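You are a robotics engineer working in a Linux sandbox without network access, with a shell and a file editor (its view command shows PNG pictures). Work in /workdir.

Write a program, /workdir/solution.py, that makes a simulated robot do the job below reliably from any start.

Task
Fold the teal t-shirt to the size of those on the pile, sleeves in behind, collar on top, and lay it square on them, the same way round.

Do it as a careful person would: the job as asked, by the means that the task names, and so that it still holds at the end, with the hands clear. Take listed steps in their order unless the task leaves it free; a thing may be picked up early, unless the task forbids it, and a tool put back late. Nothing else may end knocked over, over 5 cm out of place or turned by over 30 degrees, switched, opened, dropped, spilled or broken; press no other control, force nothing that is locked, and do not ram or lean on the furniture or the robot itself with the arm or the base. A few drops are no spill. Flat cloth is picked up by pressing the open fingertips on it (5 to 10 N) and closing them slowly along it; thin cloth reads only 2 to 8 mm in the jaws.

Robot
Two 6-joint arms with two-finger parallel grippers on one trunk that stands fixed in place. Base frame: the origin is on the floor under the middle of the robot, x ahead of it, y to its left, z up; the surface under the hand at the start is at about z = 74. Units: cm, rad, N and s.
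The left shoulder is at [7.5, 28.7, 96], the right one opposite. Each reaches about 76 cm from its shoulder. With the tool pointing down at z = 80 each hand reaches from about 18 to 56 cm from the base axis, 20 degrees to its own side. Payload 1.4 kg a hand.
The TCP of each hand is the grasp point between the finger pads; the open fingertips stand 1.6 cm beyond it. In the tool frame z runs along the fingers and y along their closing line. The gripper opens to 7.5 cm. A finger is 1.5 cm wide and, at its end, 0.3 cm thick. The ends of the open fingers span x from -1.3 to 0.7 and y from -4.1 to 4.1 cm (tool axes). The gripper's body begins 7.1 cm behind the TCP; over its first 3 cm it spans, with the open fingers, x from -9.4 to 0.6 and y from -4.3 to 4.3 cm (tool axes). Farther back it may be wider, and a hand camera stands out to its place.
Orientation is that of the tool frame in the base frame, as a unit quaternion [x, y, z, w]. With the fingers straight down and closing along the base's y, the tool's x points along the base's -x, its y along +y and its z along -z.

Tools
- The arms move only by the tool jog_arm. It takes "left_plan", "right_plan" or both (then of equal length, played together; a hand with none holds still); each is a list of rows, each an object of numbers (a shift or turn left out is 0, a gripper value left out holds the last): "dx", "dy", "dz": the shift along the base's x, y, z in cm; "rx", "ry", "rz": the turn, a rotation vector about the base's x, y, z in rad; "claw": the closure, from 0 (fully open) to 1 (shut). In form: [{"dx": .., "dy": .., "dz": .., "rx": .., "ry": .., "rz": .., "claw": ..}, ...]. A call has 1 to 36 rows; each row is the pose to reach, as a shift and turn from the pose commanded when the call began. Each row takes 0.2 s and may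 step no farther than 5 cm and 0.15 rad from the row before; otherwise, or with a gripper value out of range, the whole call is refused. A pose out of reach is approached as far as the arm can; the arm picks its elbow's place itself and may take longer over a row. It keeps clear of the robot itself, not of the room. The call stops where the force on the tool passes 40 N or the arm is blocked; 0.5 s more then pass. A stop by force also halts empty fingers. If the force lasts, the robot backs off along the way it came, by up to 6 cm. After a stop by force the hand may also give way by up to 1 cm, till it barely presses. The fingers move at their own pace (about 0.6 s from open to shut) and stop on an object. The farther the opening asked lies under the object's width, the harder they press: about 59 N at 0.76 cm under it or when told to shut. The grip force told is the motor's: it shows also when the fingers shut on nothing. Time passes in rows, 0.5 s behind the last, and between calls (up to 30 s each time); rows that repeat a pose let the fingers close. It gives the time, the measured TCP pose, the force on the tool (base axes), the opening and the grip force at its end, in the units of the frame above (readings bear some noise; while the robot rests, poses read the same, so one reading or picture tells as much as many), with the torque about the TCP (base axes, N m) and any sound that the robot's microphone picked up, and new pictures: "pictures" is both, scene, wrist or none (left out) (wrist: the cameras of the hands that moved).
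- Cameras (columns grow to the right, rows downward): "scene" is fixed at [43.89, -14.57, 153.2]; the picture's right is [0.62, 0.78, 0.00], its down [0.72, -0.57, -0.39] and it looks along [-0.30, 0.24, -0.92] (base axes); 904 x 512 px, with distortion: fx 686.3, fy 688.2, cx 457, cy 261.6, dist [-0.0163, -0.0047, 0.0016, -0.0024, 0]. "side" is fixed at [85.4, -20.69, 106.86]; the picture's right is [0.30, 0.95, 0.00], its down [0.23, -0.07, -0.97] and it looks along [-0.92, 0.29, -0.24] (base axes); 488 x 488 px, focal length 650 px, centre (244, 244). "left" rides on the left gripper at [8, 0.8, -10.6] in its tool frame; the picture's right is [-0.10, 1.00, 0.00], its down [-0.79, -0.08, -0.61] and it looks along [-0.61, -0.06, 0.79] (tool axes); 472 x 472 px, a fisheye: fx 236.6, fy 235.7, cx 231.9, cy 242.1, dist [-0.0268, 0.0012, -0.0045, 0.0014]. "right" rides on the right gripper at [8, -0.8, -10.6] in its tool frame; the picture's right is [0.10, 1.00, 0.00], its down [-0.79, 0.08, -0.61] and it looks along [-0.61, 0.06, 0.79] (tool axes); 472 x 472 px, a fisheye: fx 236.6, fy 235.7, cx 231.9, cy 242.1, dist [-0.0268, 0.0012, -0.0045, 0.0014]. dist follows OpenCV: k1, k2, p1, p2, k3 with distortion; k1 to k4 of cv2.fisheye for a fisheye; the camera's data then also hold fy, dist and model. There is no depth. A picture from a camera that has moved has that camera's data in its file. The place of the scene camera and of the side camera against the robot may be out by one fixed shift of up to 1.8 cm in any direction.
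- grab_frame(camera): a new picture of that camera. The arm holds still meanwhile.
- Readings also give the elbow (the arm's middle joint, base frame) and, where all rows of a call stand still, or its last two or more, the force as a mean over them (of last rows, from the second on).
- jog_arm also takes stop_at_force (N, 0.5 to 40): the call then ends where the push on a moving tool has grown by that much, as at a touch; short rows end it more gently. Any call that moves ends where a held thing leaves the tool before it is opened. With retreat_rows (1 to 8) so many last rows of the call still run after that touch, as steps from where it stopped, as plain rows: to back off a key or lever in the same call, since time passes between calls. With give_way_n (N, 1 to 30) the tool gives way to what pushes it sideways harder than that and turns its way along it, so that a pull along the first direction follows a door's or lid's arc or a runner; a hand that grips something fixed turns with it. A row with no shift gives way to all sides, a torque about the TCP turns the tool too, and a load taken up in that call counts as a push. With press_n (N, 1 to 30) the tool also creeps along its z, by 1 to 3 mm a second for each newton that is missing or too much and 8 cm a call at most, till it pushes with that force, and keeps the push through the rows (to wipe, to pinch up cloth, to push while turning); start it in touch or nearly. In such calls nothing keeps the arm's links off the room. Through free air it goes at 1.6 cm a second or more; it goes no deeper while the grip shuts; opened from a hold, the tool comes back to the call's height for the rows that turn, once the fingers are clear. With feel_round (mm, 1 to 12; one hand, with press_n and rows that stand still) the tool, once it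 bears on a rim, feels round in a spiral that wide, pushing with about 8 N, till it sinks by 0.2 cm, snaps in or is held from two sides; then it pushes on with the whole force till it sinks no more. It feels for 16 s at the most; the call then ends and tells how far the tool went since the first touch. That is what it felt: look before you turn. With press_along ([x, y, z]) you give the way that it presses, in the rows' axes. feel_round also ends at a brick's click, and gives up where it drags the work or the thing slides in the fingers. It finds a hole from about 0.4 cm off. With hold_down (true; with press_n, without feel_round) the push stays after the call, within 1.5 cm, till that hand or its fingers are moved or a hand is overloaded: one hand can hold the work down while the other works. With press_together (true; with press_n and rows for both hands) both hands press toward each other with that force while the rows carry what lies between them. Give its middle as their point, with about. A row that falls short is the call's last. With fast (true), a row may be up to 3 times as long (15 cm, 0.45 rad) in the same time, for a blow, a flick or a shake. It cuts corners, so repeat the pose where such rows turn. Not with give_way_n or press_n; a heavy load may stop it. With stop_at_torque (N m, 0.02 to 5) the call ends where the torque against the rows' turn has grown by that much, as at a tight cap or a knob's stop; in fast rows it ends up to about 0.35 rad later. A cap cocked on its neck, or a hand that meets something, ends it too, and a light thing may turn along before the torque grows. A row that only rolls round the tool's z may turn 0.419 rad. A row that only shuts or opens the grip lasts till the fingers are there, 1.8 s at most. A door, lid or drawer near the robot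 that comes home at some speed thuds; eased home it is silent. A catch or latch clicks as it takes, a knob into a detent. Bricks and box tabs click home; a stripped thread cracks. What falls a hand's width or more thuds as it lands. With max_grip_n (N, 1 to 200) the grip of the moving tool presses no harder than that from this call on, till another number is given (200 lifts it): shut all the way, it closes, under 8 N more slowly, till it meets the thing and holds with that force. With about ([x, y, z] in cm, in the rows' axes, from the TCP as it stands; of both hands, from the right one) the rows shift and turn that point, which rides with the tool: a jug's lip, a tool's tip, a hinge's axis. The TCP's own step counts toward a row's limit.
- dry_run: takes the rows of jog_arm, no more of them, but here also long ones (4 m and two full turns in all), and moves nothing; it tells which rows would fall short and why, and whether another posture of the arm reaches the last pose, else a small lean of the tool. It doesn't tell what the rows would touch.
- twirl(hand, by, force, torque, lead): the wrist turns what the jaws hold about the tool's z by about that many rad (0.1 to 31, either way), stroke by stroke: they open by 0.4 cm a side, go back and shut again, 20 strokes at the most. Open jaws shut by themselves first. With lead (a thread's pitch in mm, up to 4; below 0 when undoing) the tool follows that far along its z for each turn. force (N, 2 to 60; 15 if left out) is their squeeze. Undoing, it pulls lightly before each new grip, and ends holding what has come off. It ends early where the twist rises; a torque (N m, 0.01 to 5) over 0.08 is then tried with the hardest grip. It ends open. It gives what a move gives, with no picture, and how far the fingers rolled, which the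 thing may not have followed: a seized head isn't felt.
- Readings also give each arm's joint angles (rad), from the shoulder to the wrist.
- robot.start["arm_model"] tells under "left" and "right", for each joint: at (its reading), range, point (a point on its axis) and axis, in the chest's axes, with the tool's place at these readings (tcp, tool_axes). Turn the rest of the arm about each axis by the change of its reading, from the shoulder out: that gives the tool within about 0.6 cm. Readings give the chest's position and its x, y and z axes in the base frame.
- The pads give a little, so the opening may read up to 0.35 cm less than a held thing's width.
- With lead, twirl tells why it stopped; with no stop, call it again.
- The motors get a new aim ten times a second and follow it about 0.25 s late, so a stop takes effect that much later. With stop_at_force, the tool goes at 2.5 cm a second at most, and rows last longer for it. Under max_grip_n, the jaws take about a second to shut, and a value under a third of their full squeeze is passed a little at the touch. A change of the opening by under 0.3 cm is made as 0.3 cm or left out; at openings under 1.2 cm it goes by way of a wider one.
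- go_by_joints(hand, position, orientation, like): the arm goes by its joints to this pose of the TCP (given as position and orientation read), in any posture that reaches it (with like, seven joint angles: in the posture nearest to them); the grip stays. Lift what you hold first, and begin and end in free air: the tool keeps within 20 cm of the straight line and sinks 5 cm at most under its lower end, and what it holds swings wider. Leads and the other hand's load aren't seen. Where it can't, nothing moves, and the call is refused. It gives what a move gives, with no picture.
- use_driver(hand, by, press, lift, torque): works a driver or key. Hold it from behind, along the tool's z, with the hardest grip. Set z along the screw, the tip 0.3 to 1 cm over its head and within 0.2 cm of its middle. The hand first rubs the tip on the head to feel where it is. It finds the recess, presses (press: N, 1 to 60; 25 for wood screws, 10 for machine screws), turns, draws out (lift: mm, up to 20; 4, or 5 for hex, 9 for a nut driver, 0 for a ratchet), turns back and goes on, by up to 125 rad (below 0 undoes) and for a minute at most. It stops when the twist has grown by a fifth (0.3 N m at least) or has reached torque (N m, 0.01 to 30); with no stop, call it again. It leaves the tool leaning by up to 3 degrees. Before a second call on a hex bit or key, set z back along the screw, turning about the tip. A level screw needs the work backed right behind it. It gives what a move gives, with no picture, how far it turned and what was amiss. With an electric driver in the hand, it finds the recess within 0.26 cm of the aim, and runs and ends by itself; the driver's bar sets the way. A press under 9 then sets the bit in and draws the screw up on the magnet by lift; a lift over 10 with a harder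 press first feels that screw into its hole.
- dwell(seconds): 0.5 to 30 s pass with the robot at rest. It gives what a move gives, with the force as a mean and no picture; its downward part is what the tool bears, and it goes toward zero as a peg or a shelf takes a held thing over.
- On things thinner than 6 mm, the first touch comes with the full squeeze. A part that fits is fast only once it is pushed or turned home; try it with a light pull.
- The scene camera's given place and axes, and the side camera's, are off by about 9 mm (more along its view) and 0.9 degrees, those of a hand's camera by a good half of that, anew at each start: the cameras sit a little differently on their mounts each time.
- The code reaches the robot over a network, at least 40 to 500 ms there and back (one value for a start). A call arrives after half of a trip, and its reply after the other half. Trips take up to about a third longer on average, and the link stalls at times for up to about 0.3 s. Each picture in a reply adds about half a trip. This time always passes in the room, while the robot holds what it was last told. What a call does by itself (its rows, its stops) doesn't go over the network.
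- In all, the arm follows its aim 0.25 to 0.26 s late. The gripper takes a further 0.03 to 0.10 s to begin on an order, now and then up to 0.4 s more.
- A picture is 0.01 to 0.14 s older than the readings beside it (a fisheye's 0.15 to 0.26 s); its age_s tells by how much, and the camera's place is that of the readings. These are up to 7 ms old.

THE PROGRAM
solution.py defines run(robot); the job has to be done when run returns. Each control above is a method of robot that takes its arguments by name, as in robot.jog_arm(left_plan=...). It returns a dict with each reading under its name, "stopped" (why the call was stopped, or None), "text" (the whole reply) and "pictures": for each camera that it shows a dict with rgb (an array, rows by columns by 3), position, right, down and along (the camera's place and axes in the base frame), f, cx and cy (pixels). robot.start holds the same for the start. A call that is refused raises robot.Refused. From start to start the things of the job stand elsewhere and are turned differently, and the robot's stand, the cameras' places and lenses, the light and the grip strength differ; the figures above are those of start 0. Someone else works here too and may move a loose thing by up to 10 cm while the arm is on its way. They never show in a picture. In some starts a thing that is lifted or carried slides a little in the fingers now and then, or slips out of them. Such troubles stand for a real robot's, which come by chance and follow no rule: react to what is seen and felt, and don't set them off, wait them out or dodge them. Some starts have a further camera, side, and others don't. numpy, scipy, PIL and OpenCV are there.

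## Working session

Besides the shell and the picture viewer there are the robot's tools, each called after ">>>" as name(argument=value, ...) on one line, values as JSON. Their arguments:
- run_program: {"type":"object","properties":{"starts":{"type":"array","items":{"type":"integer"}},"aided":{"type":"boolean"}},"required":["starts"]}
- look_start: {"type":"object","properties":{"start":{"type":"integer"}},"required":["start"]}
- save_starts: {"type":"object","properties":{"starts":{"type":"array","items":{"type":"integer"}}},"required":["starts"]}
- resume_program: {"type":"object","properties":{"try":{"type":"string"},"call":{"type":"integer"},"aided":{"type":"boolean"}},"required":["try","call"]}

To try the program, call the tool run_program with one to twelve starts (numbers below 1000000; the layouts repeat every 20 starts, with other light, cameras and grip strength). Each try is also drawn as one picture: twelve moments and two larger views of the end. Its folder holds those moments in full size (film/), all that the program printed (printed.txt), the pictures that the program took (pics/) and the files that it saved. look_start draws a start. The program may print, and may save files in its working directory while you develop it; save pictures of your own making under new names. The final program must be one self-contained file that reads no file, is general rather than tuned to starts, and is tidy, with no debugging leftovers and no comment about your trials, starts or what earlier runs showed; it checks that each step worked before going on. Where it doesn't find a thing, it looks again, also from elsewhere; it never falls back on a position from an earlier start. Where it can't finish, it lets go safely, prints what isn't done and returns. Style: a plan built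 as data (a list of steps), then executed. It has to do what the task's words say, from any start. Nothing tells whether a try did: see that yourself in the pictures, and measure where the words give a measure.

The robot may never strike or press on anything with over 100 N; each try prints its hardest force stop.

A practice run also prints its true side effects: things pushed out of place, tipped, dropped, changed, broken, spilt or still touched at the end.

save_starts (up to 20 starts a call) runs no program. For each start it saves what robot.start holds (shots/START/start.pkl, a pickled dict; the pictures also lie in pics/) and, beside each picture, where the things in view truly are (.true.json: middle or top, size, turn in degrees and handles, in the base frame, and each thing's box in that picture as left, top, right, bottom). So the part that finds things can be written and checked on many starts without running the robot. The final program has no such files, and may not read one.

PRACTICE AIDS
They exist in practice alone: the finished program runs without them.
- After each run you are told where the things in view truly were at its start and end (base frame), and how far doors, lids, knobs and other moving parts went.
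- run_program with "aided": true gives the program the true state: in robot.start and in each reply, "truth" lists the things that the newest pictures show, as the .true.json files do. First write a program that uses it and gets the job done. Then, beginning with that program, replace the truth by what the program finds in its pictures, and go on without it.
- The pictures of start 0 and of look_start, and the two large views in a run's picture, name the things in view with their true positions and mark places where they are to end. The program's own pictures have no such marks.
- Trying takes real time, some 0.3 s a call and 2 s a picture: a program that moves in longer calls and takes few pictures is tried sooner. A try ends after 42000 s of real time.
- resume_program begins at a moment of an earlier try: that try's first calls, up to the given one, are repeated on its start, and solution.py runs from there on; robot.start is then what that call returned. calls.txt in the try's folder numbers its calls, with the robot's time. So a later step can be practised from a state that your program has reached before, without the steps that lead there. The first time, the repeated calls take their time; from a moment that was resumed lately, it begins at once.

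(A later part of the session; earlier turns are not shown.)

>>> run_program(starts=[3601,3623,3645,3666,3688,3711,3734,3757,3776,3787,3812,3820], aided=true)

```text
start 3601: the program ran to its end; ended at 139 s after 66 calls; force stops 0; side effects: none; picture: runs/025_start3601/film.png
truly, at the start (base frame, cm): teal t-shirt middle [35.4, 1.2, 75.2], its own corners (two of the hem, then the upper outer ends) [[38.2, 19.5, 75.1], [34.6, 15.7, 74.2], [48.2, 9.2, 74.9], [39.3, -7.7, 74.6]], the middle of its top edge [41.2, -15.5, 74.2], 47% lying open; folded yellow t-shirt middle [37.7, -45.8, 77.1], turned -79.0 degrees; folded white t-shirt middle [37.7, -44.8, 75.0], turned -81.0 degrees
truly, at the end (base frame, cm): teal t-shirt middle [36.7, -44.0, 79.6], its own corners (two of the hem, then the upper outer ends) [[43.2, -38.3, 78.6], [33.9, -41.0, 78.3], [35.4, -53.4, 78.3], [38.1, -43.6, 78.3]], the middle of its top edge [49.9, -42.4, 78.3], 33% lying open; folded yellow t-shirt middle [39.4, -44.2, 77.1], turned -83.0 degrees; folded white t-shirt middle [38.7, -42.4, 75.0], turned -78.0 degrees
The shirt lies folded on the pile.

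start 3623: the program ran to its end; ended at 163 s after 73 calls; force stops 0; side effects: none; picture: runs/025_start3623/film.png
truly, at the start (base frame, cm): teal t-shirt middle [42.8, 2.5, 75.2], its own corners (two of the hem, then the upper outer ends) [[45.0, 20.9, 75.1], [41.5, 16.9, 74.2], [55.3, 11.0, 74.8], [47.0, -6.3, 74.6]], the middle of its top edge [49.2, -14.0, 74.2], 46% lying open; folded yellow t-shirt middle [48.0, -37.9, 77.1], turned -122.0 degrees; folded white t-shirt middle [47.8, -37.1, 75.0], turned -124.0 degrees
truly, at the end (base frame, cm): teal t-shirt middle [44.7, -34.3, 79.5], its own corners (two of the hem, then the upper outer ends) [[53.7, -32.2, 79.3], [48.3, -39.2, 79.1], [48.1, -32.9, 78.7], [45.8, -34.9, 79.1]], the middle of its top edge [54.5, -40.2, 78.3], 31% lying open; folded yellow t-shirt middle [45.7, -34.5, 77.1], turned -123.0 degrees; folded white t-shirt middle [47.2, -34.5, 75.0], turned -121.0 degrees; wooden cruet stand middle [73.6, -34.0, 75.3], turned 90.0 degrees
The shirt lies folded on the pile.

start 3645: the program ran to its end; ended at 124 s after 70 calls; force stops 0; side effects: none; picture: runs/025_start3645/film.png
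truly, at the start (base frame, cm): teal t-shirt middle [36.2, 10.5, 75.2], its own corners (two of the hem, then the upper outer ends) [[44.6, 27.1, 75.1], [39.9, 24.5, 74.2], [50.9, 14.2, 74.8], [37.2, 0.8, 74.6]], the middle of its top edge [36.6, -7.2, 74.2], 47% lying open; folded yellow t-shirt middle [36.0, -27.9, 77.1], turned -92.0 degrees; folded white t-shirt middle [35.9, -27.8, 75.0], turned -95.0 degrees
truly, at the end (base frame, cm): teal t-shirt middle [36.1, -27.6, 79.4], its own corners (two of the hem, then the upper outer ends) [[41.8, -22.7, 79.2], [42.5, -29.5, 79.0], [37.9, -24.9, 79.0], [37.1, -27.2, 79.7]], the middle of its top edge [47.4, -29.1, 78.5], 31% lying open; folded yellow t-shirt middle [37.1, -27.0, 77.1], turned -92.0 degrees; folded white t-shirt middle [36.8, -27.3, 75.0], turned -95.0 degrees
While trying to lay the shirt square on the pile: the shirt cannot be taken up from the pile again.
While trying to lay the shirt square on the pile: the shirt cannot be taken up from the pile again.
Not done: lay the shirt square on the pile (the shirt is not folded to the pile's size).

start 3666: the program ran to its end; ended at 166 s after 83 calls; force stops 0; side effects: none; picture: runs/025_start3666/film.png
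truly, at the start (base frame, cm): teal t-shirt middle [33.9, -9.5, 75.2], its own corners (two of the hem, then the upper outer ends) [[41.1, 7.6, 75.1], [36.7, 4.7, 74.2], [48.3, -4.8, 74.8], [35.5, -19.1, 74.6]], the middle of its top edge [35.5, -27.2, 74.2], 47% lying open; folded yellow t-shirt middle [44.9, -46.7, 77.1], turned -95.0 degrees; folded white t-shirt middle [44.7, -46.8, 75.0], turned -98.0 degrees
truly, at the end (base frame, cm): teal t-shirt middle [43.1, -45.1, 79.7], its own corners (two of the hem, then the upper outer ends) [[49.5, -40.7, 78.9], [47.8, -48.3, 79.5], [46.7, -38.2, 79.4], [46.3, -47.3, 80.0]], the middle of its top edge [53.6, -46.3, 78.3], 26% lying open; folded yellow t-shirt middle [45.5, -45.2, 77.1], turned -97.0 degrees; folded white t-shirt middle [45.7, -45.4, 75.0], turned -96.0 degrees; wooden cruet stand middle [73.6, -44.0, 75.3], turned 90.0 degrees
While trying to fold the far side in: the shirt is not where it was seen.
While trying to fold the far side in: the shirt is not where it was seen.
The shirt lies folded on the pile.

start 3688: the program ran to its end; ended at 133 s after 72 calls; force stops 0; side effects: tee pile was pushed out of place; picture: runs/025_start3688/film.png
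truly, at the start (base frame, cm): teal t-shirt middle [42.7, -8.5, 75.2], its own corners (two of the hem, then the upper outer ends) [[49.6, 8.7, 75.1], [45.2, 5.8, 74.2], [57.0, -3.6, 74.8], [44.5, -18.1, 74.6]], the middle of its top edge [44.6, -26.1, 74.2], 47% lying open; folded yellow t-shirt middle [38.4, -49.8, 77.1], turned -105.0 degrees; folded white t-shirt middle [38.2, -49.6, 75.0], turned -107.0 degrees
truly, at the end (base frame, cm): teal t-shirt middle [38.8, -48.6, 79.6], its own corners (two of the hem, then the upper outer ends) [[46.8, -45.9, 79.8], [44.5, -54.0, 77.8], [37.8, -55.7, 77.9], [40.8, -48.0, 78.9]], the middle of its top edge [50.0, -52.4, 77.9], 29% lying open; folded yellow t-shirt middle [40.1, -48.6, 77.1], turned -107.0 degrees; folded white t-shirt middle [41.0, -40.3, 75.0], turned -96.0 degrees
The shirt lies folded on the pile.

start 3711: the program ran to its end; ended at 161 s after 77 calls; force stops 0; side effects: none; picture: runs/025_start3711/film.png
truly, at the start (base frame, cm): teal t-shirt middle [36.6, -11.9, 75.2], its own corners (two of the hem, then the upper outer ends) [[40.3, 6.3, 75.1], [36.5, 2.6, 74.2], [49.8, -4.5, 74.9], [40.1, -21.0, 74.6]], the middle of its top edge [41.6, -28.9, 74.2], 47% lying open; folded yellow t-shirt middle [50.4, -49.9, 77.1], turned -87.0 degrees; folded white t-shirt middle [50.5, -49.5, 75.0], turned -89.0 degrees
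truly, at the end (base frame, cm): teal t-shirt middle [46.8, -47.9, 80.0], its own corners (two of the hem, then the upper outer ends) [[54.2, -43.0, 78.6], [44.0, -40.5, 78.7], [42.6, -54.8, 78.3], [49.7, -48.2, 78.2]], the middle of its top edge [59.2, -49.2, 78.3], 28% lying open; folded yellow t-shirt middle [49.8, -48.6, 77.1], turned -89.0 degrees; folded white t-shirt middle [51.3, -48.0, 75.0], turned -86.0 degrees
While trying to lay the shirt square on the pile: the shirt cannot be taken up from the pile again.
While trying to lay the shirt square on the pile: the shirt cannot be taken up from the pile again.
Not done: lay the shirt square on the pile (the shirt does not lie square on the pile).

start 3734: the program ran to its end; ended at 119 s after 63 calls; force stops 0; side effects: none; picture: runs/025_start3734/film.png
truly, at the start (base frame, cm): teal t-shirt middle [31.9, 2.0, 75.2], its own corners (two of the hem, then the upper outer ends) [[37.0, 19.8, 75.1], [33.0, 16.5, 74.2], [45.6, 8.4, 74.8], [34.6, -7.4, 74.6]], the middle of its top edge [35.5, -15.3, 74.2], 47% lying open; folded yellow t-shirt middle [42.6, -34.2, 77.1], turned -68.0 degrees; folded white t-shirt middle [42.4, -33.8, 75.0], turned -71.0 degrees
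truly, at the end (base frame, cm): teal t-shirt middle [41.7, -32.5, 79.5], its own corners (two of the hem, then the upper outer ends) [[45.8, -25.9, 79.2], [47.7, -31.7, 78.9], [42.4, -27.8, 78.8], [43.2, -32.3, 79.1]], the middle of its top edge [53.0, -29.0, 78.3], 30% lying open; folded yellow t-shirt middle [42.6, -32.3, 77.1], turned -70.0 degrees; folded white t-shirt middle [42.5, -32.5, 75.0], turned -70.0 degrees; wooden cruet stand middle [68.6, -29.0, 75.3], turned 90.0 degrees
The shirt lies folded on the pile.

start 3757: the program ran to its end; ended at 145 s after 70 calls; force stops 0; side effects: none; picture: runs/025_start3757/film.png
truly, at the start (base frame, cm): teal t-shirt middle [37.2, -8.7, 75.2], its own corners (two of the hem, then the upper outer ends) [[39.5, 9.7, 75.1], [36.0, 5.8, 74.2], [49.8, -0.3, 74.9], [41.4, -17.5, 74.6]], the middle of its top edge [43.5, -25.3, 74.2], 47% lying open; folded yellow t-shirt middle [40.4, -47.6, 77.1], turned -74.0 degrees; folded white t-shirt middle [40.2, -46.8, 75.0], turned -76.0 degrees
truly, at the end (base frame, cm): teal t-shirt middle [42.7, -45.3, 79.7], its own corners (two of the hem, then the upper outer ends) [[45.0, -38.0, 79.0], [48.4, -46.7, 79.6], [44.4, -39.2, 79.9], [46.2, -45.8, 80.3]], the middle of its top edge [47.7, -42.9, 79.0], 26% lying open; folded yellow t-shirt middle [44.1, -44.6, 77.1], turned -72.0 degrees; folded white t-shirt middle [44.0, -44.6, 75.0], turned -74.0 degrees; wooden cruet stand middle [68.6, -44.0, 75.3], turned 90.0 degrees
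Not done: slide the pile back to its place (the pile is not back in its place).

start 3776: the program ran to its end; ended at 162 s after 71 calls; force stops 0; side effects: none; picture: runs/025_start3776/film.png
truly, at the start (base frame, cm): teal t-shirt middle [31.4, 3.2, 75.2], its own corners (two of the hem, then the upper outer ends) [[38.2, 20.4, 75.1], [33.8, 17.5, 74.2], [45.7, 8.2, 74.8], [33.2, -6.4, 74.6]], the middle of its top edge [33.4, -14.4, 74.2], 47% lying open; folded yellow t-shirt middle [38.2, -41.2, 77.1], turned -76.0 degrees; folded white t-shirt middle [38.0, -40.3, 75.0], turned -78.0 degrees
truly, at the end (base frame, cm): teal t-shirt middle [39.1, -41.0, 79.5], its own corners (two of the hem, then the upper outer ends) [[44.7, -35.0, 79.2], [46.6, -44.3, 79.1], [42.8, -44.0, 78.7], [38.2, -37.2, 78.9]], the middle of its top edge [50.6, -39.3, 78.3], 30% lying open; folded yellow t-shirt middle [40.1, -39.3, 77.1], turned -80.0 degrees; folded white t-shirt middle [39.4, -38.0, 75.0], turned -75.0 degrees; bread basket middle [69.0, 34.0, 76.0], turned 90.0 degrees; wooden cruet stand middle [63.6, -34.0, 75.3], turned 90.0 degrees
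The shirt lies folded on the pile.

start 3787: the program ran to its end; ended at 160 s after 89 calls; force stops 0; side effects: none; picture: runs/025_start3787/film.png
truly, at the start (base frame, cm): teal t-shirt middle [30.7, -2.2, 75.2], its own corners (two of the hem, then the upper outer ends) [[36.2, 15.5, 75.1], [32.0, 12.2, 74.2], [44.5, 3.9, 74.9], [33.3, -11.6, 74.6]], the middle of its top edge [34.0, -19.6, 74.2], 47% lying open; folded yellow t-shirt middle [32.5, -40.8, 77.1], turned -71.0 degrees; folded white t-shirt middle [32.3, -40.3, 75.0], turned -74.0 degrees; checked napkin middle [68.9, -0.5, 75.3], its own corners [[83.1, 14.2, 74.0], [57.3, 17.0, 74.0], [58.0, -17.0, 74.0], [74.2, -18.6, 74.0]], 65% lying open
truly, at the end (base frame, cm): teal t-shirt middle [33.8, -43.6, 79.7], its own corners (two of the hem, then the upper outer ends) [[35.9, -33.8, 78.6], [25.7, -39.0, 78.9], [31.7, -49.5, 78.2], [34.2, -35.7, 80.3]], the middle of its top edge [42.9, -41.2, 78.3], 31% lying open; folded yellow t-shirt middle [35.0, -41.9, 77.1], turned -69.0 degrees; folded white t-shirt middle [34.8, -42.3, 75.0], turned -69.0 degrees; bread basket middle [69.0, 34.0, 76.0], turned 90.0 degrees; wooden cruet stand middle [63.6, -34.0, 75.3], turned 90.0 degrees
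While trying to lay the shirt square on the pile: the shirt cannot be taken up from the pile again.
While trying to lay the shirt square on the pile: the shirt cannot be taken up from the pile again.
Not done: lay the shirt square on the pile (the shirt is not folded to the pile's size).

start 3812: the program ran to its end; ended at 140 s after 74 calls; force stops 0; side effects: none; picture: runs/025_start3812/film.png
truly, at the start (base frame, cm): teal t-shirt middle [30.5, -2.2, 75.2], its own corners (two of the hem, then the upper outer ends) [[37.9, 14.8, 75.1], [33.4, 12.0, 74.2], [44.9, 2.4, 74.9], [32.0, -11.8, 74.6]], the middle of its top edge [31.9, -19.9, 74.2], 47% lying open; folded yellow t-shirt middle [38.1, -39.6, 77.1], turned -104.0 degrees; folded white t-shirt middle [38.0, -39.4, 75.0], turned -106.0 degrees
truly, at the end (base frame, cm): teal t-shirt middle [37.8, -37.9, 79.4], its own corners (two of the hem, then the upper outer ends) [[46.8, -33.1, 78.8], [42.9, -41.8, 79.2], [41.2, -37.4, 78.7], [39.3, -36.8, 78.7]], the middle of its top edge [48.8, -39.6, 78.3], 32% lying open; folded yellow t-shirt middle [39.1, -38.3, 77.1], turned -105.0 degrees; folded white t-shirt middle [38.6, -38.7, 75.0], turned -108.0 degrees
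While trying to lay the shirt square on the pile: the shirt cannot be taken up from the pile again.
While trying to lay the shirt square on the pile: the shirt cannot be taken up from the pile again.
Not done: lay the shirt square on the pile (the shirt is not folded to the pile's size).

start 3820: the program ran to its end; ended at 169 s after 76 calls; force stops 0; side effects: none; picture: runs/025_start3820/film.png
truly, at the start (base frame, cm): teal t-shirt middle [39.4, 2.7, 75.2], its own corners (two of the hem, then the upper outer ends) [[42.2, 21.0, 75.1], [38.6, 17.2, 74.2], [52.2, 10.7, 74.9], [43.3, -6.2, 74.6]], the middle of its top edge [45.2, -14.0, 74.2], 47% lying open; folded yellow t-shirt middle [45.3, -38.8, 77.1], turned -102.0 degrees; folded white t-shirt middle [45.1, -38.8, 75.0], turned -104.0 degrees
truly, at the end (base frame, cm): teal t-shirt middle [42.6, -39.5, 79.7], its own corners (two of the hem, then the upper outer ends) [[50.3, -36.4, 79.5], [46.4, -44.3, 79.3], [48.5, -35.1, 79.7], [44.6, -40.2, 80.1]], the middle of its top edge [49.4, -42.6, 78.3], 27% lying open; folded yellow t-shirt middle [44.2, -39.9, 77.1], turned -110.0 degrees; folded white t-shirt middle [44.3, -37.3, 75.0], turned -99.0 degrees; wooden cruet stand middle [73.6, -34.0, 75.3], turned 90.0 degrees
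While trying to lay the shirt square on the pile: the shirt cannot be taken up from the pile again.
The shirt lies folded on the pile.
```

```bash
cd /workdir && ls && wc -l src/* dev/* && cat src/a_head.py src/b_view.py
```

```text
__pycache__
dev
old
pics
runs
shots
solution.py
src
start0
view
     57 src/a_head.py
    143 src/b_view.py
    273 src/c_arm.py
    125 src/d_shape.py
    502 src/e_job.py
      1 dev/build.sh
   2525 dev/cm.pkl
     20 dev/cm.py
     21 dev/cm_data.py
      2 dev/cm_fit.pkl
     42 dev/cm_fit.py
     35 dev/collect.py
     30 dev/ct.py
     16 dev/ct2.py
     10 dev/ct3.py
     15 dev/e1.py
     18 dev/e2.py
     88 dev/e3.py
     37 dev/e4.py
     19 dev/e5.py
     22 dev/e6.py
     64 dev/e7.py
     36 dev/e8.py
     63 dev/fake.py
     17 dev/final.py
     18 dev/fit1.py
     26 dev/fit2.py
     30 dev/fit3.py
     31 dev/fit4.py
     29 dev/fit5.py
     35 dev/geo.py
     60 dev/harness.py
     27 dev/hp.py
     43 dev/kin.py
      2 dev/lg.sh
     93 dev/lib.py
     22 dev/load.py
     13 dev/looks.py
     57 dev/manh.py
     13 dev/maps.py
     20 dev/mont.py
      6 dev/notes.py
     10 dev/o1.py
      8 dev/o2.py
     29 dev/op.py
     13 dev/ov.py
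     40 dev/probe.py
      8 dev/q1.py
      8 dev/q2.py
     13 dev/q3.py
      7 dev/q4.py
      8 dev/q5.py
     10 dev/q6.py
     18 dev/q7.py
     13 dev/q8.py
     10 dev/q9.py
     19 dev/r1.py
     16 dev/res.py
     14 dev/seq.py
     15 dev/spy.py
     11 dev/t1.py
     14 dev/t10.py
     27 dev/t2.py
     31 dev/t3.py
     19 dev/t4.py
     29 dev/t5.py
     23 dev/t6.py
     17 dev/t7.py
     22 dev/t8.py
     47 dev/t9.py
      9 dev/tile.py
     16 dev/u1.py
     17 dev/u2.py
      9 dev/u3.py
     15 dev/u4.py
     17 dev/u5.py
     17 dev/u6.py
      5 dev/v1.py
     18 dev/v10.py
     23 dev/v11.py
     14 dev/v12.py
     16 dev/v2.py
      4 dev/v3.py
     14 dev/v4.py
     12 dev/v5.py
     12 dev/v6.py
     10 dev/v7.py
     13 dev/v8.py
     10 dev/v9.py
      6 dev/variants.py
     15 dev/w1.py
      9 dev/w2.py
      8 dev/w3.py
     10 dev/w4.py
      7 dev/w5.py
      8 dev/x1.py
      5 dev/x2.py
      9 dev/x3.py
      9 dev/x4.py
     25 dev/x5.py
     10 dev/x6.py
     14 dev/y1.py
     14 dev/y2.py
     12 dev/y3.py
     19 dev/zp.py
     11 dev/zq.py
     16 dev/zr.py
     13 dev/zs.py
     17 dev/zt.py
     16 dev/zw.py
   5709 total
"""Fold the teal t-shirt and lay it on the pile.

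Lengths are in cm in the robot's base frame, angles in degrees unless noted.
"""
import re
from contextlib import suppress
from functools import partial
from typing import Callable, NamedTuple

import cv2
import numpy as np
from scipy.optimize import least_squares
from scipy.spatial import cKDTree
from scipy.spatial.transform import Rotation

HANDS = ("left", "right")
TABLE = 74.0                # height of the table top
OPEN = 7.5                  # widest opening of a gripper
TIP = 1.6                   # the fingertips stand this far beyond the TCP


class Trouble(Exception):
    """A step did not work."""


class OutOfReach(Trouble):
    """An arm cannot get there."""


def unit(vector):
    return np.asarray(vector, float) / np.linalg.norm(vector)


def at(xy, z):
    return np.array([xy[0], xy[1], z], float)


def bearing(vector):
    return float(np.degrees(np.arctan2(vector[1], vector[0])))


def wrap(angle):
    return (angle + 180) % 360 - 180


def toward(angle):
    return np.array([np.cos(np.radians(angle)), np.sin(np.radians(angle))])


def turn_matrix(vector):
    return cv2.Rodrigues(np.asarray(vector, float))[0]


def turn_vector(matrix):
    return Rotation.from_matrix(matrix).as_rotvec()


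# ------------------------------------------------------------------ cameras

MAP_ORIGIN = np.array([8.0, -66.0])     # the table as a picture from above:
MAP_SIZE = (300, 460)                   # columns run along x, rows along y
MAP_SCALE = 4.0                         # pixels per cm
MAP_XY = MAP_ORIGIN + np.stack(np.meshgrid(*map(np.arange, MAP_SIZE)), -1) / MAP_SCALE


def tealness(rgb):
    """Over 1 on the teal shirt."""
    red, green, blue = np.moveaxis(rgb.astype(np.float32), -1, 0)
    return np.where(blue < 1.35 * green + 5, (green - red) / (green + red + 30) / 0.085, 0)


def yellowness(rgb):
    """Over 1 on the top shirt of the pile, but not on its print."""
    red, green, blue = np.moveaxis(rgb.astype(np.float32), -1, 0)
    return np.where((red > 0.9 * green) & (green > 0.64 * red), (green - blue) / (green + blue + 40) / 0.22, 0)


class View:
    """A picture of a hand's fisheye camera, with the tool's pose as it was read."""

    def __init__(self, picture, tcp, tool, opening):
        self.rgb = np.asarray(picture["rgb"])
        self.focal = np.array([picture["f"], picture.get("fy", picture["f"])])
        self.centre = np.array([picture["cx"], picture["cy"]])
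        self.dist = np.asarray(picture["dist"], float)
        self.axes = np.array([picture[name] for name in ("right", "down", "along")], float)
        self.place = np.array(picture["position"], float)
        self.tcp, self.tool, self.opening = tcp, tool, opening
        self.edges, self.lengths = self.room_edges()

    def stretch(self, angle):
        return 1 + sum(k * angle ** (2 * i + 2) for i, k in enumerate(self.dist[:4]))

    def pixels(self, points):
        local = (points - self.place) @ self.axes.T
        radius = np.hypot(local[..., 0], local[..., 1]) + 1e-9
        angle = np.minimum(np.arctan2(radius, local[..., 2]), 1.4)
        return self.centre + self.focal * local[..., :2] * (angle * self.stretch(angle) / radius)[..., None]

    def rays(self, pixels):
        flat = (pixels - self.centre) / self.focal
        radius = np.linalg.norm(flat, axis=-1, keepdims=True) + 1e-9
        angle = radius
        for _ in range(5):
            angle = radius / self.stretch(angle)
        return np.concatenate([flat / radius * np.sin(angle), np.cos(angle)], -1) @ self.axes

    def clear(self, rays, margin=0.35):
        """Which rays lie in the picture's circle and pass by the hand's own gripper."""
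        local, eye = rays @ self.tool, (self.place - self.tcp) @ self.tool
        reach = eye[0] / np.maximum(-local[..., 0], 1e-3)
        side, depth = np.abs(eye[1] + reach * local[..., 1]), eye[2] + reach * local[..., 2]
        shut = (OPEN - self.opening) / 2
        outer = np.interp(depth, [-9.0, -8.8, -6.5, -4.8, -0.5, 2.3], [1.8, 4.2, 6.6, 6.6, 4.9, 4.2])
        inner = np.interp(depth, [-5.9, -5.7, 0.0, 2.3], [-9.0, 2.5, 3.4, 3.9])
        hidden = ((depth < 2.3 + margin) & (side > inner - shut - margin)
                  & (side < outer - shut * (depth > -6.5) + margin))
        return ~hidden & (rays @ self.axes[2] > np.cos(1.06))

    def fingertip(self, guess):
        """The pixel of the dark finger's point near a guessed pixel."""
        column, row = np.round(guess).astype(int)
        patch = cv2.GaussianBlur(self.rgb[row - 26:row + 40, column - 26:column + 27, 1], (0, 0), 0.6)
        patch = cv2.resize(patch, None, fx=3, fy=3, interpolation=cv2.INTER_CUBIC).astype(float)
        dark, light = np.percentile(patch[-30:], 15), np.percentile(patch[:90], 30)
        count, labels = cv2.connectedComponents((patch <= dark + 0.4 * abs(light - dark)).astype(np.uint8))
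        rows, columns = np.nonzero(labels == 1 + np.bincount(labels[-1], minlength=count)[1:].argmax())
        point = [columns[rows < rows.min() + 6].mean(), rows.min()]
        return np.array([column - 26, row - 26]) + (np.array(point) - 1) / 3

    def mount(self):
        """The camera's place in the tool frame, from where it sees the open fingertips; or None."""
        half = self.opening / 2 + 0.15
        tips = self.tcp + np.array([[0.65, -half, TIP], [0.65, half, TIP]]) @ self.tool.T
        rays = self.rays(np.array([self.fingertip(guess) for guess in self.pixels(tips)]))
        across = [np.eye(3) - np.outer(ray, ray) for ray in rays]
        place = np.linalg.solve(across[0] + across[1], across[0] @ tips[0] + across[1] @ tips[1])
        if np.linalg.norm(across[0] @ (tips[0] - place)) > 0.09 or np.linalg.norm(place - self.place) > 2.2:
            return None
        return (place - self.tcp) @ self.tool

    def room_edges(self):
        """Rays to both ends of the straight edges that belong to neither gripper nor shirts."""
        grey = cv2.GaussianBlur(cv2.cvtColor(self.rgb, cv2.COLOR_RGB2GRAY).astype(np.float32), (0, 0), 0.9)
        found = cv2.createLineSegmentDetector(cv2.LSD_REFINE_STD, 1.0).detect(np.uint8(np.sqrt(grey * 255)))[0]
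        ends = np.zeros((0, 2, 2)) if found is None else found.reshape(-1, 2, 2).astype(float)
        length = np.linalg.norm(ends[:, 0] - ends[:, 1], axis=1)
        middle = ends.mean(1)
        cloth = cv2.dilate(np.uint8(tealness(cv2.blur(self.rgb, (5, 5))) > 2), np.ones((15, 15)))
        column, row = np.clip(middle.astype(int), 0, np.array(grey.shape[::-1]) - 1).T
        keep = (length > 9) & self.clear(self.rays(middle), 1.2) & (cloth[row, column] == 0)
        return self.rays(ends[keep]), length[keep]

    def tilt(self, guess, spread):
        """The turn (a rotation vector) that makes the room's edges run along the base's axes.

        It is sought within about `spread` degrees of the guess. Also gives how well it is known.
        """
        normals = np.cross(self.edges[:, 0], self.edges[:, 1])
        normals /= np.linalg.norm(normals, axis=1, keepdims=True)
        middles = self.edges.sum(1) / np.linalg.norm(self.edges.sum(1), axis=1, keepdims=True)
        lever = np.sqrt(np.maximum(1 - middles ** 2, 0.05))
        noise = (np.radians(0.25) + 0.25 / self.lengths)[:, None]
        prior = np.radians(spread) ** -2

        steps = np.radians(spread) * np.linspace(-2.1, 2.1, 13)
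        trials = np.stack(np.meshgrid(steps, steps, steps), -1).reshape(-1, 3)
        miss = np.abs(normals @ Rotation.from_rotvec(guess + trials).as_matrix().transpose(0, 2, 1)) / lever
        votes = np.exp(-(miss.min(2) / (noise[:, 0] + np.radians(0.8))) ** 2) @ self.lengths
        turn = guess + trials[np.argmax((votes + 1) * (1 - 0.02 * prior * (trials ** 2).sum(1)))]

        for slack in np.radians([1.0, 0.7, 0.5, 0.3, 0.15, 0, 0, 0]):
            turned = normals @ turn_matrix(turn).T
            miss = turned / lever
            weight = (noise + slack) ** -2 / (1 + (miss / (1.5 * (noise + slack))) ** 2) ** 2
            weight *= np.abs(miss) == np.abs(miss).min(1, keepdims=True)
            hessian, slope = prior * np.eye(3), prior * (turn - guess)
            for axis in range(3):
                rate = np.cross(turned, np.eye(3)[axis]) / lever[:, [axis]]
                hessian += (rate * weight[:, [axis]]).T @ rate
                slope += rate.T @ (weight[:, axis] * miss[:, axis])
            turn = turn - np.linalg.solve(hessian, slope)
        return turn, np.sqrt(np.diag(np.linalg.inv(hessian)))

    def put_right(self, shift, turn, mount):
        """Shift and turn the tool's pose as read, and set the camera on its true mount."""
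        self.tcp = self.tcp + shift
        self.tool, self.axes = turn_matrix(turn) @ self.tool, self.axes @ turn_matrix(turn).T
        self.place = self.tcp + self.tool @ mount

    def from_above(self, height):
        """The map's colours as if all lay at this height, and which of its pixels are in sight."""
        points = np.dstack([MAP_XY, np.full(MAP_XY.shape[:2], height)])
        pixels = self.pixels(points).astype(np.float32)
        rays = (points - self.place) / np.linalg.norm(points - self.place, axis=-1, keepdims=True)
        inside = (pixels > 1).all(-1) & (pixels < np.array(self.rgb.shape[1::-1]) - 2).all(-1)
        colours = cv2.remap(self.rgb, pixels[..., 0], pixels[..., 1], cv2.INTER_LINEAR)
        return colours, inside & self.clear(rays)
```

```bash
cd /workdir && cat src/c_arm.py src/d_shape.py
```

```text
# ------------------------------------------------------------------ arms

class Goal(NamedTuple):
    """Where the point between the fingertips is to be, and what the hand does there."""
    tip: np.ndarray
    tool: np.ndarray
    opening: float
    push: float = 0.0       # N, downward

    def moved(self, shift, **changes):
        return self._replace(tip=self.tip + shift, **changes)


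def pointing(yaw, lean=0.0, heading=None):
    """The tool's axes. At yaw 0 the fingers close along y; they lean out toward the heading."""
    hinge = at(toward((yaw if heading is None else heading) - 90), 0)
    return turn_matrix(np.radians(lean) * hinge) @ turn_matrix([0, 0, np.radians(yaw)]) @ np.diag([-1.0, 1, -1])


def between(first, second, part):
    turn = turn_matrix(part * turn_vector(second.tool @ first.tool.T))
    return Goal(first.tip + part * (second.tip - first.tip), turn @ first.tool,
                second.opening, first.push + part * (second.push - first.push))


class Arm:
    """One arm: its kinematics, its joints' friction and what its camera tells of its readings' errors."""

    JOINTS = [0, 1, 3, 4, 5, 6]
    LAG_UP = np.array([0.005, 0.021, 0.014, 0.027, 0.019, 0.02])     # rad that a joint trails its aim
    LAG_DOWN = np.array([0.005, 0.030, 0.021, 0.027, 0.019, 0.02])
    STIFFNESS = np.array([8000, 8000, 8000, 1000, 1000, 1000])       # N cm / rad
    BENT = 1.05                                                      # rad; a straighter elbow is not accurate
    OFF_JOINTS = [0, 3, 4, 5]                                        # whose readings may be off
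    ERROR_SPREAD = np.radians([0.4, 3.0, 1.5, 2.5, 0.5, 0.5])        # of these, and of the camera's tilt
    DROOP = 0.04                                                     # rad that the wrist gives under a level tool

    def __init__(self, name, start):
        self.name = name
        model = {key: np.array(value, float) for key, value in start["arm_model"][name].items()}
        chest, axes = np.array(start["chest position"], float), np.array(start["chest axes"], float)
        self.zero, self.limits = model["at"][self.JOINTS], model["range"][self.JOINTS] + [0.012, -0.012]
        self.limits[2, 0] = 0.36                                     # never a straight elbow
        self.points = chest + model["point"][self.JOINTS] @ axes
        self.axes = np.array([unit(axis) for axis in model["axis"][self.JOINTS] @ axes])
        self.home = chest + model["tcp"] @ axes, Rotation.from_matrix((model["tool_axes"] @ axes).T).as_matrix()
        self.mounts, self.tilts, self.errors, self.zeroed = [], [], np.zeros(6), np.zeros((3, 6))
        self.ahead = self.solve(Goal(at(self.points[0] + [30, 0, 0], TABLE + 10), pointing(0), 0), self.zero)[0]
        self.zeroed = self.forward(self.ahead)[2]
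        self.read(start)
        self.rest()

    def read(self, reply):
        self.tcp = np.array(reply[self.name + "_position"], float)
        self.tool = Rotation.from_quat(reply[self.name + "_orientation"]).as_matrix()
        self.opening = float(reply[self.name + "_grip_width"])
        self.force = np.array(reply[self.name + "_wrist_force"], float)
        self.joints = np.array(reply[self.name + "_joint angles"], float)[self.JOINTS]

    def rest(self):
        """Take it that the arm aims at where it stands."""
        self.aim, self.lag = (self.tcp, self.tool), np.zeros(6)
        self.goal = Goal(*self.truly(self.joints)[:2], 0.0 if self.opening < 1 else self.opening)

    def forward(self, joints):
        """The TCP, the tool's axes, and how both go with each joint."""
        turn, shift, points, axes = np.eye(3), np.zeros(3), [], []
        for point, axis, angle in zip(self.points, self.axes, joints - self.zero):
            points.append(turn @ point + shift)
            axes.append(turn @ axis)
            turn = turn @ turn_matrix(axis * angle)
            shift = points[-1] - turn @ point
        tcp = turn @ self.home[0] + shift
        return tcp, turn @ self.home[1], np.cross(axes, tcp - points).T, np.array(axes).T

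    def truly(self, joints):
        """As forward, but for the fingertips and with the errors of the readings put right.

        The wrist's errors turn the tool; they also shift it, except where the arm points straight ahead.
        """
        tcp, tool, moves, turns = self.forward(joints)
        lean = tool[:2, 2] @ unit((tcp - self.points[0])[:2])
        tcp = tcp + (moves - self.zeroed)[:, 3:] @ self.errors[1:4] + moves[:, 3] * self.DROOP * lean
        tool = turn_matrix(turns[:, self.OFF_JOINTS] @ self.errors[:4]) @ tool
        return tcp + TIP * tool[:, 2], tool, moves, turns

    def solve(self, goal, joints):
        """The joint readings at which the hand is truly at the goal, and by how many cm and degrees it misses."""
        low, high = self.limits[:, 0] + self.LAG_DOWN, self.limits[:, 1] - self.LAG_UP
        for _ in range(40):
            tip, tool, moves, turns = self.truly(joints)
            miss = np.r_[goal.tip - tip, 5 * turn_vector(goal.tool @ tool.T)]
            rates = np.vstack([moves, 5 * turns])
            step = np.linalg.solve(rates.T @ rates + 0.3 * np.eye(6), rates.T @ miss)
            rates[:, ((joints <= low) & (step < 0)) | ((joints >= high) & (step > 0))] = 0
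            step = np.linalg.solve(rates.T @ rates + 0.3 * np.eye(6), rates.T @ miss)
            joints = np.clip(joints + step * min(1, 0.3 / (np.abs(step).max() + 1e-9)), low, high)
            if np.abs(step).max() < 3e-4:
                break
        return joints, np.linalg.norm(miss[:3]), np.degrees(np.linalg.norm(miss[3:]) / 5)

    def reachable(self, goal):
        joints, miss, twist = self.solve(goal, self.ahead)
        if miss > 0.2 or twist > 1.5 or joints[2] < 0.7 * self.BENT:
            raise OutOfReach(f"the {self.name} hand cannot reach {np.round(goal.tip)}")
        return goal

    def upright(self, tip, yaw, opening, lean=0):
        """A goal with level fingertips, turned and leaning no more than it takes to reach the place."""
        out = bearing(tip - self.points[0])
        way = np.sign((out - yaw + 180) % 360 - 180)
        for more, turn in sorted(((more, turn) for more in range(0, 41 - lean, 4) for turn in range(0, 41, 10)),
                                 key=lambda pair: pair[0] + 0.8 * pair[1]):
            goal = Goal(tip, pointing(yaw + way * turn, lean + more), opening)
            joints, miss, twist = self.solve(goal, self.ahead)
            if miss < 0.2 and twist < 1.5 and joints[2] > self.BENT:
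                return goal
        raise OutOfReach(f"the {self.name} hand cannot reach {np.round(tip)}")

    def leaning(self, tip, yaw, least=0, most=45, heading=None):
        """A goal for shut fingers, leaning (out from the shoulder) no more than it takes to reach the place."""
        out, joints = bearing(tip - self.points[0]) if heading is None else heading, self.ahead
        for lean in range(int(least), most + 1, 5):
            goal = Goal(tip, pointing(yaw, lean, out), 0.0)
            joints, miss, twist = self.solve(goal, joints)
            if miss < 0.2 and twist < 1.5 and joints[2] > self.BENT - lean / 130:
                return goal
        raise OutOfReach(f"the {self.name} hand cannot reach {np.round(tip)}")

    def aims(self, goals):
        """The poses to command, so that the soft, sticking joints bring the hand through these goals.

        Also gives by how much the joints trail their aim at the end.
        """
        joints, moved, lag, result = self.joints, self.joints, self.lag, []
        for goal in goals:
            joints = self.solve(goal, joints)[0]
            going = np.abs(joints - moved) > 0.003
            lag = np.where(going, np.where(joints > moved, self.LAG_UP, -self.LAG_DOWN), lag)
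            moved = np.where(going, joints, moved)
            press = -goal.push * self.forward(joints)[2][2] / self.STIFFNESS
            result.append((*self.forward(np.clip(joints + lag + press, *self.limits.T))[:2], goal.opening))
        return result, lag

    def plan(self, aims):
        """Aims as the rows of a call."""
        return [dict(zip(("dx", "dy", "dz", "rx", "ry", "rz", "claw"), map(float, (
            *(tcp - self.aim[0]), *turn_vector(tool @ self.aim[1].T), np.clip(1 - opening / OPEN, 0, 1)))))
            for tcp, tool, opening in aims]

    def view(self, picture, strict=False):
        """The picture with its true pose; it also improves what is known of the arm's errors.

        If strict, gives None where the room's edges do not agree with the pose.
        """
        view = View(picture, self.tcp, self.tool, self.opening)
        mount = view.mount() if self.opening > 3 else None
        if mount is not None:
            self.mounts.append(mount)
        _, tool, _, turns = self.forward(self.joints)
        rates = np.c_[turns[:, self.OFF_JOINTS], tool[:, :2]]
        tilt, doubt = view.tilt(np.zeros(3), 3.5)
        if strict and len(self.tilts) > 1 and (np.abs(tilt - rates @ self.errors) > np.radians(1.6) + 2 * doubt).any():
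            return None
        self.tilts.append((rates, tilt, doubt))
        design, seen, doubt = (np.concatenate(part) for part in zip(*self.tilts))
        doubt = np.radians(0.3) + 2 * doubt
        for tolerance in (99, 3, 1.5, 1.5):
            weight = doubt ** -2 / (1 + ((design @ self.errors - seen) / (tolerance * doubt)) ** 2)
            self.errors = np.linalg.solve((design.T * weight) @ design + np.diag(self.ERROR_SPREAD ** -2),
                                          (design.T * weight) @ seen)
        mount = np.median(self.mounts, 0) if self.mounts else (view.place - view.tcp) @ view.tool
        tip, true_tool = self.truly(self.joints)[:2]
        shift = tip - TIP * true_tool[:, 2] - self.forward(self.joints)[0]
        view.put_right(shift, view.tilt(rates @ self.errors, 0.3)[0], mount)
        return view


class Hands:
    """Moves both arms along paths of goals."""

    def __init__(self, robot):
        self.robot = robot
        self.arms = {name: Arm(name, robot.start) for name in HANDS}

    def __getitem__(self, name):
        return self.arms[name]

    def in_steps(self, paths, last, step, turn):
        """The paths from these goals on, the hands in step, by about so many cm and rad at a time."""
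        fine, last = {name: [] for name in paths}, dict(last)
        for goals in zip(*paths.values()):
            count = max(max(np.linalg.norm(goal.tip - last[name].tip) / step,
                            np.linalg.norm(turn_vector(goal.tool @ last[name].tool.T)) / turn, 1)
                        for name, goal in zip(paths, goals))
            count = int(np.ceil(count - 0.05))
            for name, goal in zip(paths, goals):
                fine[name] += [between(last[name], goal, (i + 1) / count) for i in range(count)]
                last[name] = goal
        return fine

    def move(self, paths, step=3.5, wait=0):
        """Go through the goals of each path, by about `step` cm a row."""
        fine = self.in_steps(paths, {name: self[name].goal for name in paths}, step, 0.115)
        aims, lags = zip(*(self[name].aims(goals + goals[-1:] * wait) for name, goals in fine.items()))
        rows, short = [dict(zip(paths, row)) for row in zip(*aims)], 0
        while rows:
            rows = self.in_rows(rows)
            done, gap = self.jog(rows[:36])
            rows, short = rows[done:], short + (gap > 0)
            if gap > 3 or short > 5:
                raise OutOfReach("a move fell short")
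        for (name, goals), lag in zip(paths.items(), lags):
            self[name].goal, self[name].lag = goals[-1], lag

    def in_rows(self, aims):
        """The rows of (TCP, tool, opening) for each hand, with no step longer than the robot takes."""
        last, rows = {name: self[name].aim for name in aims[0]}, []
        for row in aims:
            steps = {name: (tcp - last[name][0], turn_vector(tool @ last[name][1].T), opening)
                     for name, (tcp, tool, opening) in row.items()}
            count = 1 + int(max(max(np.linalg.norm(shift) / 4.95, np.linalg.norm(turn) / 0.147)
                                for shift, turn, _ in steps.values()))
            for part in np.arange(1, count + 1) / count:
                rows.append({name: (last[name][0] + part * shift, turn_matrix(part * turn) @ last[name][1], opening)
                             for name, (shift, turn, opening) in steps.items()})
            last = row
        return rows

    def jog(self, rows):
        """One call. Gives how many rows it took, and by how many cm the last of them fell short."""
        plans = {name + "_plan": self[name].plan([row[name] for row in rows]) for name in rows[0]}
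        try:
            reply = self.robot.jog_arm(**plans)
        except self.robot.Refused as refusal:
            raise Trouble(f"a move was refused: {refusal}") from refusal
        short = [(int(row), float(gap) + 0.01)
                 for row, gap in re.findall(r"\(row (\d+):.*?short by ([\d.]+) cm", reply["text"])]
        short and note("short", text=[line for line in reply["text"].splitlines() if "approached" in line])
        for name, arm in self.arms.items():
            arm.read(reply)
            if name in rows[0]:
                arm.aim = rows[-1][name][:2]
                if short or reply["stopped"]:
                    arm.rest()
        if reply["stopped"]:
            raise Trouble(f"a move was stopped: {reply['stopped']}")
        return max(short, default=(len(rows), 0))

    def can_do(self, paths):
        """Whether the arms can go through these goals without meeting each other or the body."""
        fine = self.in_steps(paths, {name: goals[0] for name, goals in paths.items()}, 6.5, 0.4)
        aims = {name: self[name].aims(goals)[0] for name, goals in fine.items()}
        for first in range(0, min(map(len, aims.values())), 36):
            text = self.robot.dry_run(**{name + "_plan": self[name].plan(aims[name][first:first + 36])
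                                         for name in paths})["text"]
            note("dry", text=text[:400])
            if "fall short" in text:
                return False
        return True

    def view(self, name):
        """A picture of that hand's camera, taken when the wrist has come to rest."""
        for strict in (True, True, False):
            view = self[name].view(self.robot.grab_frame(camera=name)["pictures"][name], strict)
            if view:
                return view
            note("retake")
            reply = self.robot.dwell(seconds=0.5)
            for arm in self.arms.values():
                arm.read(reply)


# ------------------------------------------------------------------ shapes

class Frame(NamedTuple):
    """Flat coordinates on a garment: s runs along the angle, t to the right of it."""
    origin: np.ndarray
    angle: float

    def axes(self):
        return np.array([toward(self.angle), toward(self.angle - 90)])

    def point(self, s, t):
        return self.origin + np.array([s, t]) @ self.axes()

    def local(self, points):
        return (points - self.origin) @ self.axes().T


class Outline:
    """A patch on the map."""

    def __init__(self, contour, mask, seen):
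        self.mask = cv2.drawContours(np.zeros(seen.shape, np.uint8), [contour], 0, 1, -1) > 0
        holes = cv2.findContours(np.uint8(self.mask & (mask == 0)), cv2.RETR_EXTERNAL, cv2.CHAIN_APPROX_NONE)[0]
        hole = max(holes, key=cv2.contourArea, default=np.zeros((0, 1, 2), np.int32))
        self.print = MAP_ORIGIN + hole[:, 0] / MAP_SCALE
        self.points = MAP_ORIGIN + contour[:, 0] / MAP_SCALE
        self.area = self.mask.sum() / MAP_SCALE ** 2
        self.centre = MAP_XY[self.mask].mean(0)
        cut_off = cv2.dilate(np.uint8(~seen), np.ones((5, 5)), borderValue=1)[contour[:, 0, 1], contour[:, 0, 0]] > 0
        self.hidden = cut_off.mean()
        self.edge = self.points[~cut_off]

    @classmethod
    def all_of(cls, mask, seen):
        """The patches of the mask, the largest first."""
        mask = cv2.morphologyEx(np.uint8(mask & seen), cv2.MORPH_OPEN, np.ones((3, 3)))
        contours = cv2.findContours(mask, cv2.RETR_EXTERNAL, cv2.CHAIN_APPROX_NONE)[0]
        return [cls(contour, mask, seen) for contour in sorted(contours, key=cv2.contourArea, reverse=True)
                if cv2.contourArea(contour) > 20 * MAP_SCALE ** 2]

    def hull_sides(self):
        """The straight sides of the convex hull, as pairs of ends, anticlockwise."""
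        hull = cv2.approxPolyDP(cv2.convexHull(np.float32(self.points)), 0.45, True)[:, 0].astype(float)
        return list(zip(hull, np.roll(hull, -1, 0)))

    def box(self, angle):
        """The rectangle of the outline, turned about by the angle: its middle as a frame, its length and width."""
        best = None
        for trial in angle + np.arange(-44, 45, 1.0):
            local = Frame(self.centre, trial).local(self.points)
            low, high = np.percentile(local, [4, 96], axis=0)
            misfit = np.minimum(np.abs(np.c_[local - low, local - high]).min(1), 1.5).mean()
            if best is None or misfit < best[0]:
                best = misfit, Frame(Frame(self.centre, trial).point(*(low + high) / 2), trial), *(high - low)
        return best[1:]


def corner(local, s, t):
    """The point that lies farthest in the direction (s, t)."""
    return local[np.argmax(local @ [s, t])]


def fit_line(points, angle):
    """A frame along the line through most of the points, pointing about along the angle."""
    dx, dy, x, y = cv2.fitLine(np.float32(points), cv2.DIST_HUBER, 0.2, 0.01, 0.01)[:, 0]
    return Frame(np.array([x, y], float), angle + (bearing([dx, dy]) - angle + 90) % 180 - 90)


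def free_depth(colours, seen, shirt):
    """From which x to which x the table is clear in front of the robot."""
    colours = cv2.blur(colours, (3, 3)).astype(float) + 4
    tint, light = np.log(colours[..., 0] / colours[..., 2]), colours[..., 1]
    near = cv2.dilate(np.uint8(shirt.mask), np.ones((9, 9))) > 0
    ring = (cv2.dilate(np.uint8(shirt.mask), np.ones((33, 33))) > 0) & ~near & seen
    bare = (np.abs(tint - np.median(tint[ring]) - 0.1) < 0.42) & (light > 0.3 * np.median(light[ring]))
    band = seen & (np.abs(MAP_XY[..., 1]) < 17)
    taken = ((~bare & ~near & band).sum(0) > 0.3 * band.sum(0)) | (band.sum(0) < 40)
    xs = MAP_XY[0, :, 0]
    return (xs[taken & (xs < shirt.centre[0])].max(initial=xs[0]),
            xs[taken & (xs > shirt.centre[0])].min(initial=xs[-1]))


def find_shirt(colours, seen, farthest):
    patches = Outline.all_of((tealness(colours) > 1) & (MAP_XY[..., 0] < farthest + 3.5), seen)
    return patches[0] if patches and patches[0].area > 150 else None


def find_pile(colours, seen):
    """The yellow patch that is a rectangle and bears a print."""
    for patch in Outline.all_of(yellowness(colours) > 1, seen):
        if 250 < patch.area < 500 and patch.area > 0.85 * np.prod(cv2.minAreaRect(np.float32(patch.points))[1]):
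            if print_on(patch, colours) is not None:
                return patch
    return None


def print_on(patch, colours):
    """The middle of the orange print on a yellow patch, or None."""
    redness = (colours[..., 0] + 1.0) / (colours[..., 1] + 1.0)
    spots = Outline.all_of(patch.mask & (redness > 1.13 * np.median(redness[patch.mask])), patch.mask)
    return spots[0].centre if spots else None


def slip_of(view, outline, spot, height):
    """By how much a hand above the spot is truly off from where it is taken to be, against the outline.

    Also gives the share of the edges near the spot that do not agree with the outline.
    """
    colours, seen = view.from_above(height)
    edge = np.concatenate([patch.edge for patch in Outline.all_of(tealness(colours) > 1, seen)] + [np.zeros((0, 2))])
    edge = edge[np.linalg.norm(edge - spot[:2], axis=1) < 16][::2]
    if len(edge) < 15:
        return np.zeros(3), 1.0
    known, rays = cKDTree(np.r_[outline.points, outline.print]), (edge - view.place[:2]) / (view.place[2] - spot[2])
    weights = np.exp(-(np.linalg.norm(edge - spot[:2], axis=1) / 12) ** 2)

    def gaps(slip):
        return known.query(edge + slip[:2] + rays * slip[2])[0]

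    trials = [np.array([x, y, 0.0]) for x in range(-5, 6) for y in range(-5, 6)]
    guess = min(trials, key=lambda slip: np.minimum(gaps(slip), 1.5) @ weights + 0.2 * np.linalg.norm(slip))
    slip = least_squares(lambda slip: np.r_[weights * gaps(slip), slip * [0.15, 0.15, 0.5]], guess + 0.05,
                         bounds=([-6, -6, -1.5], [6, 6, 1.5]), loss="soft_l1", f_scale=0.25).x
    return slip, float((gaps(slip) > 1.0) @ weights / weights.sum())
```

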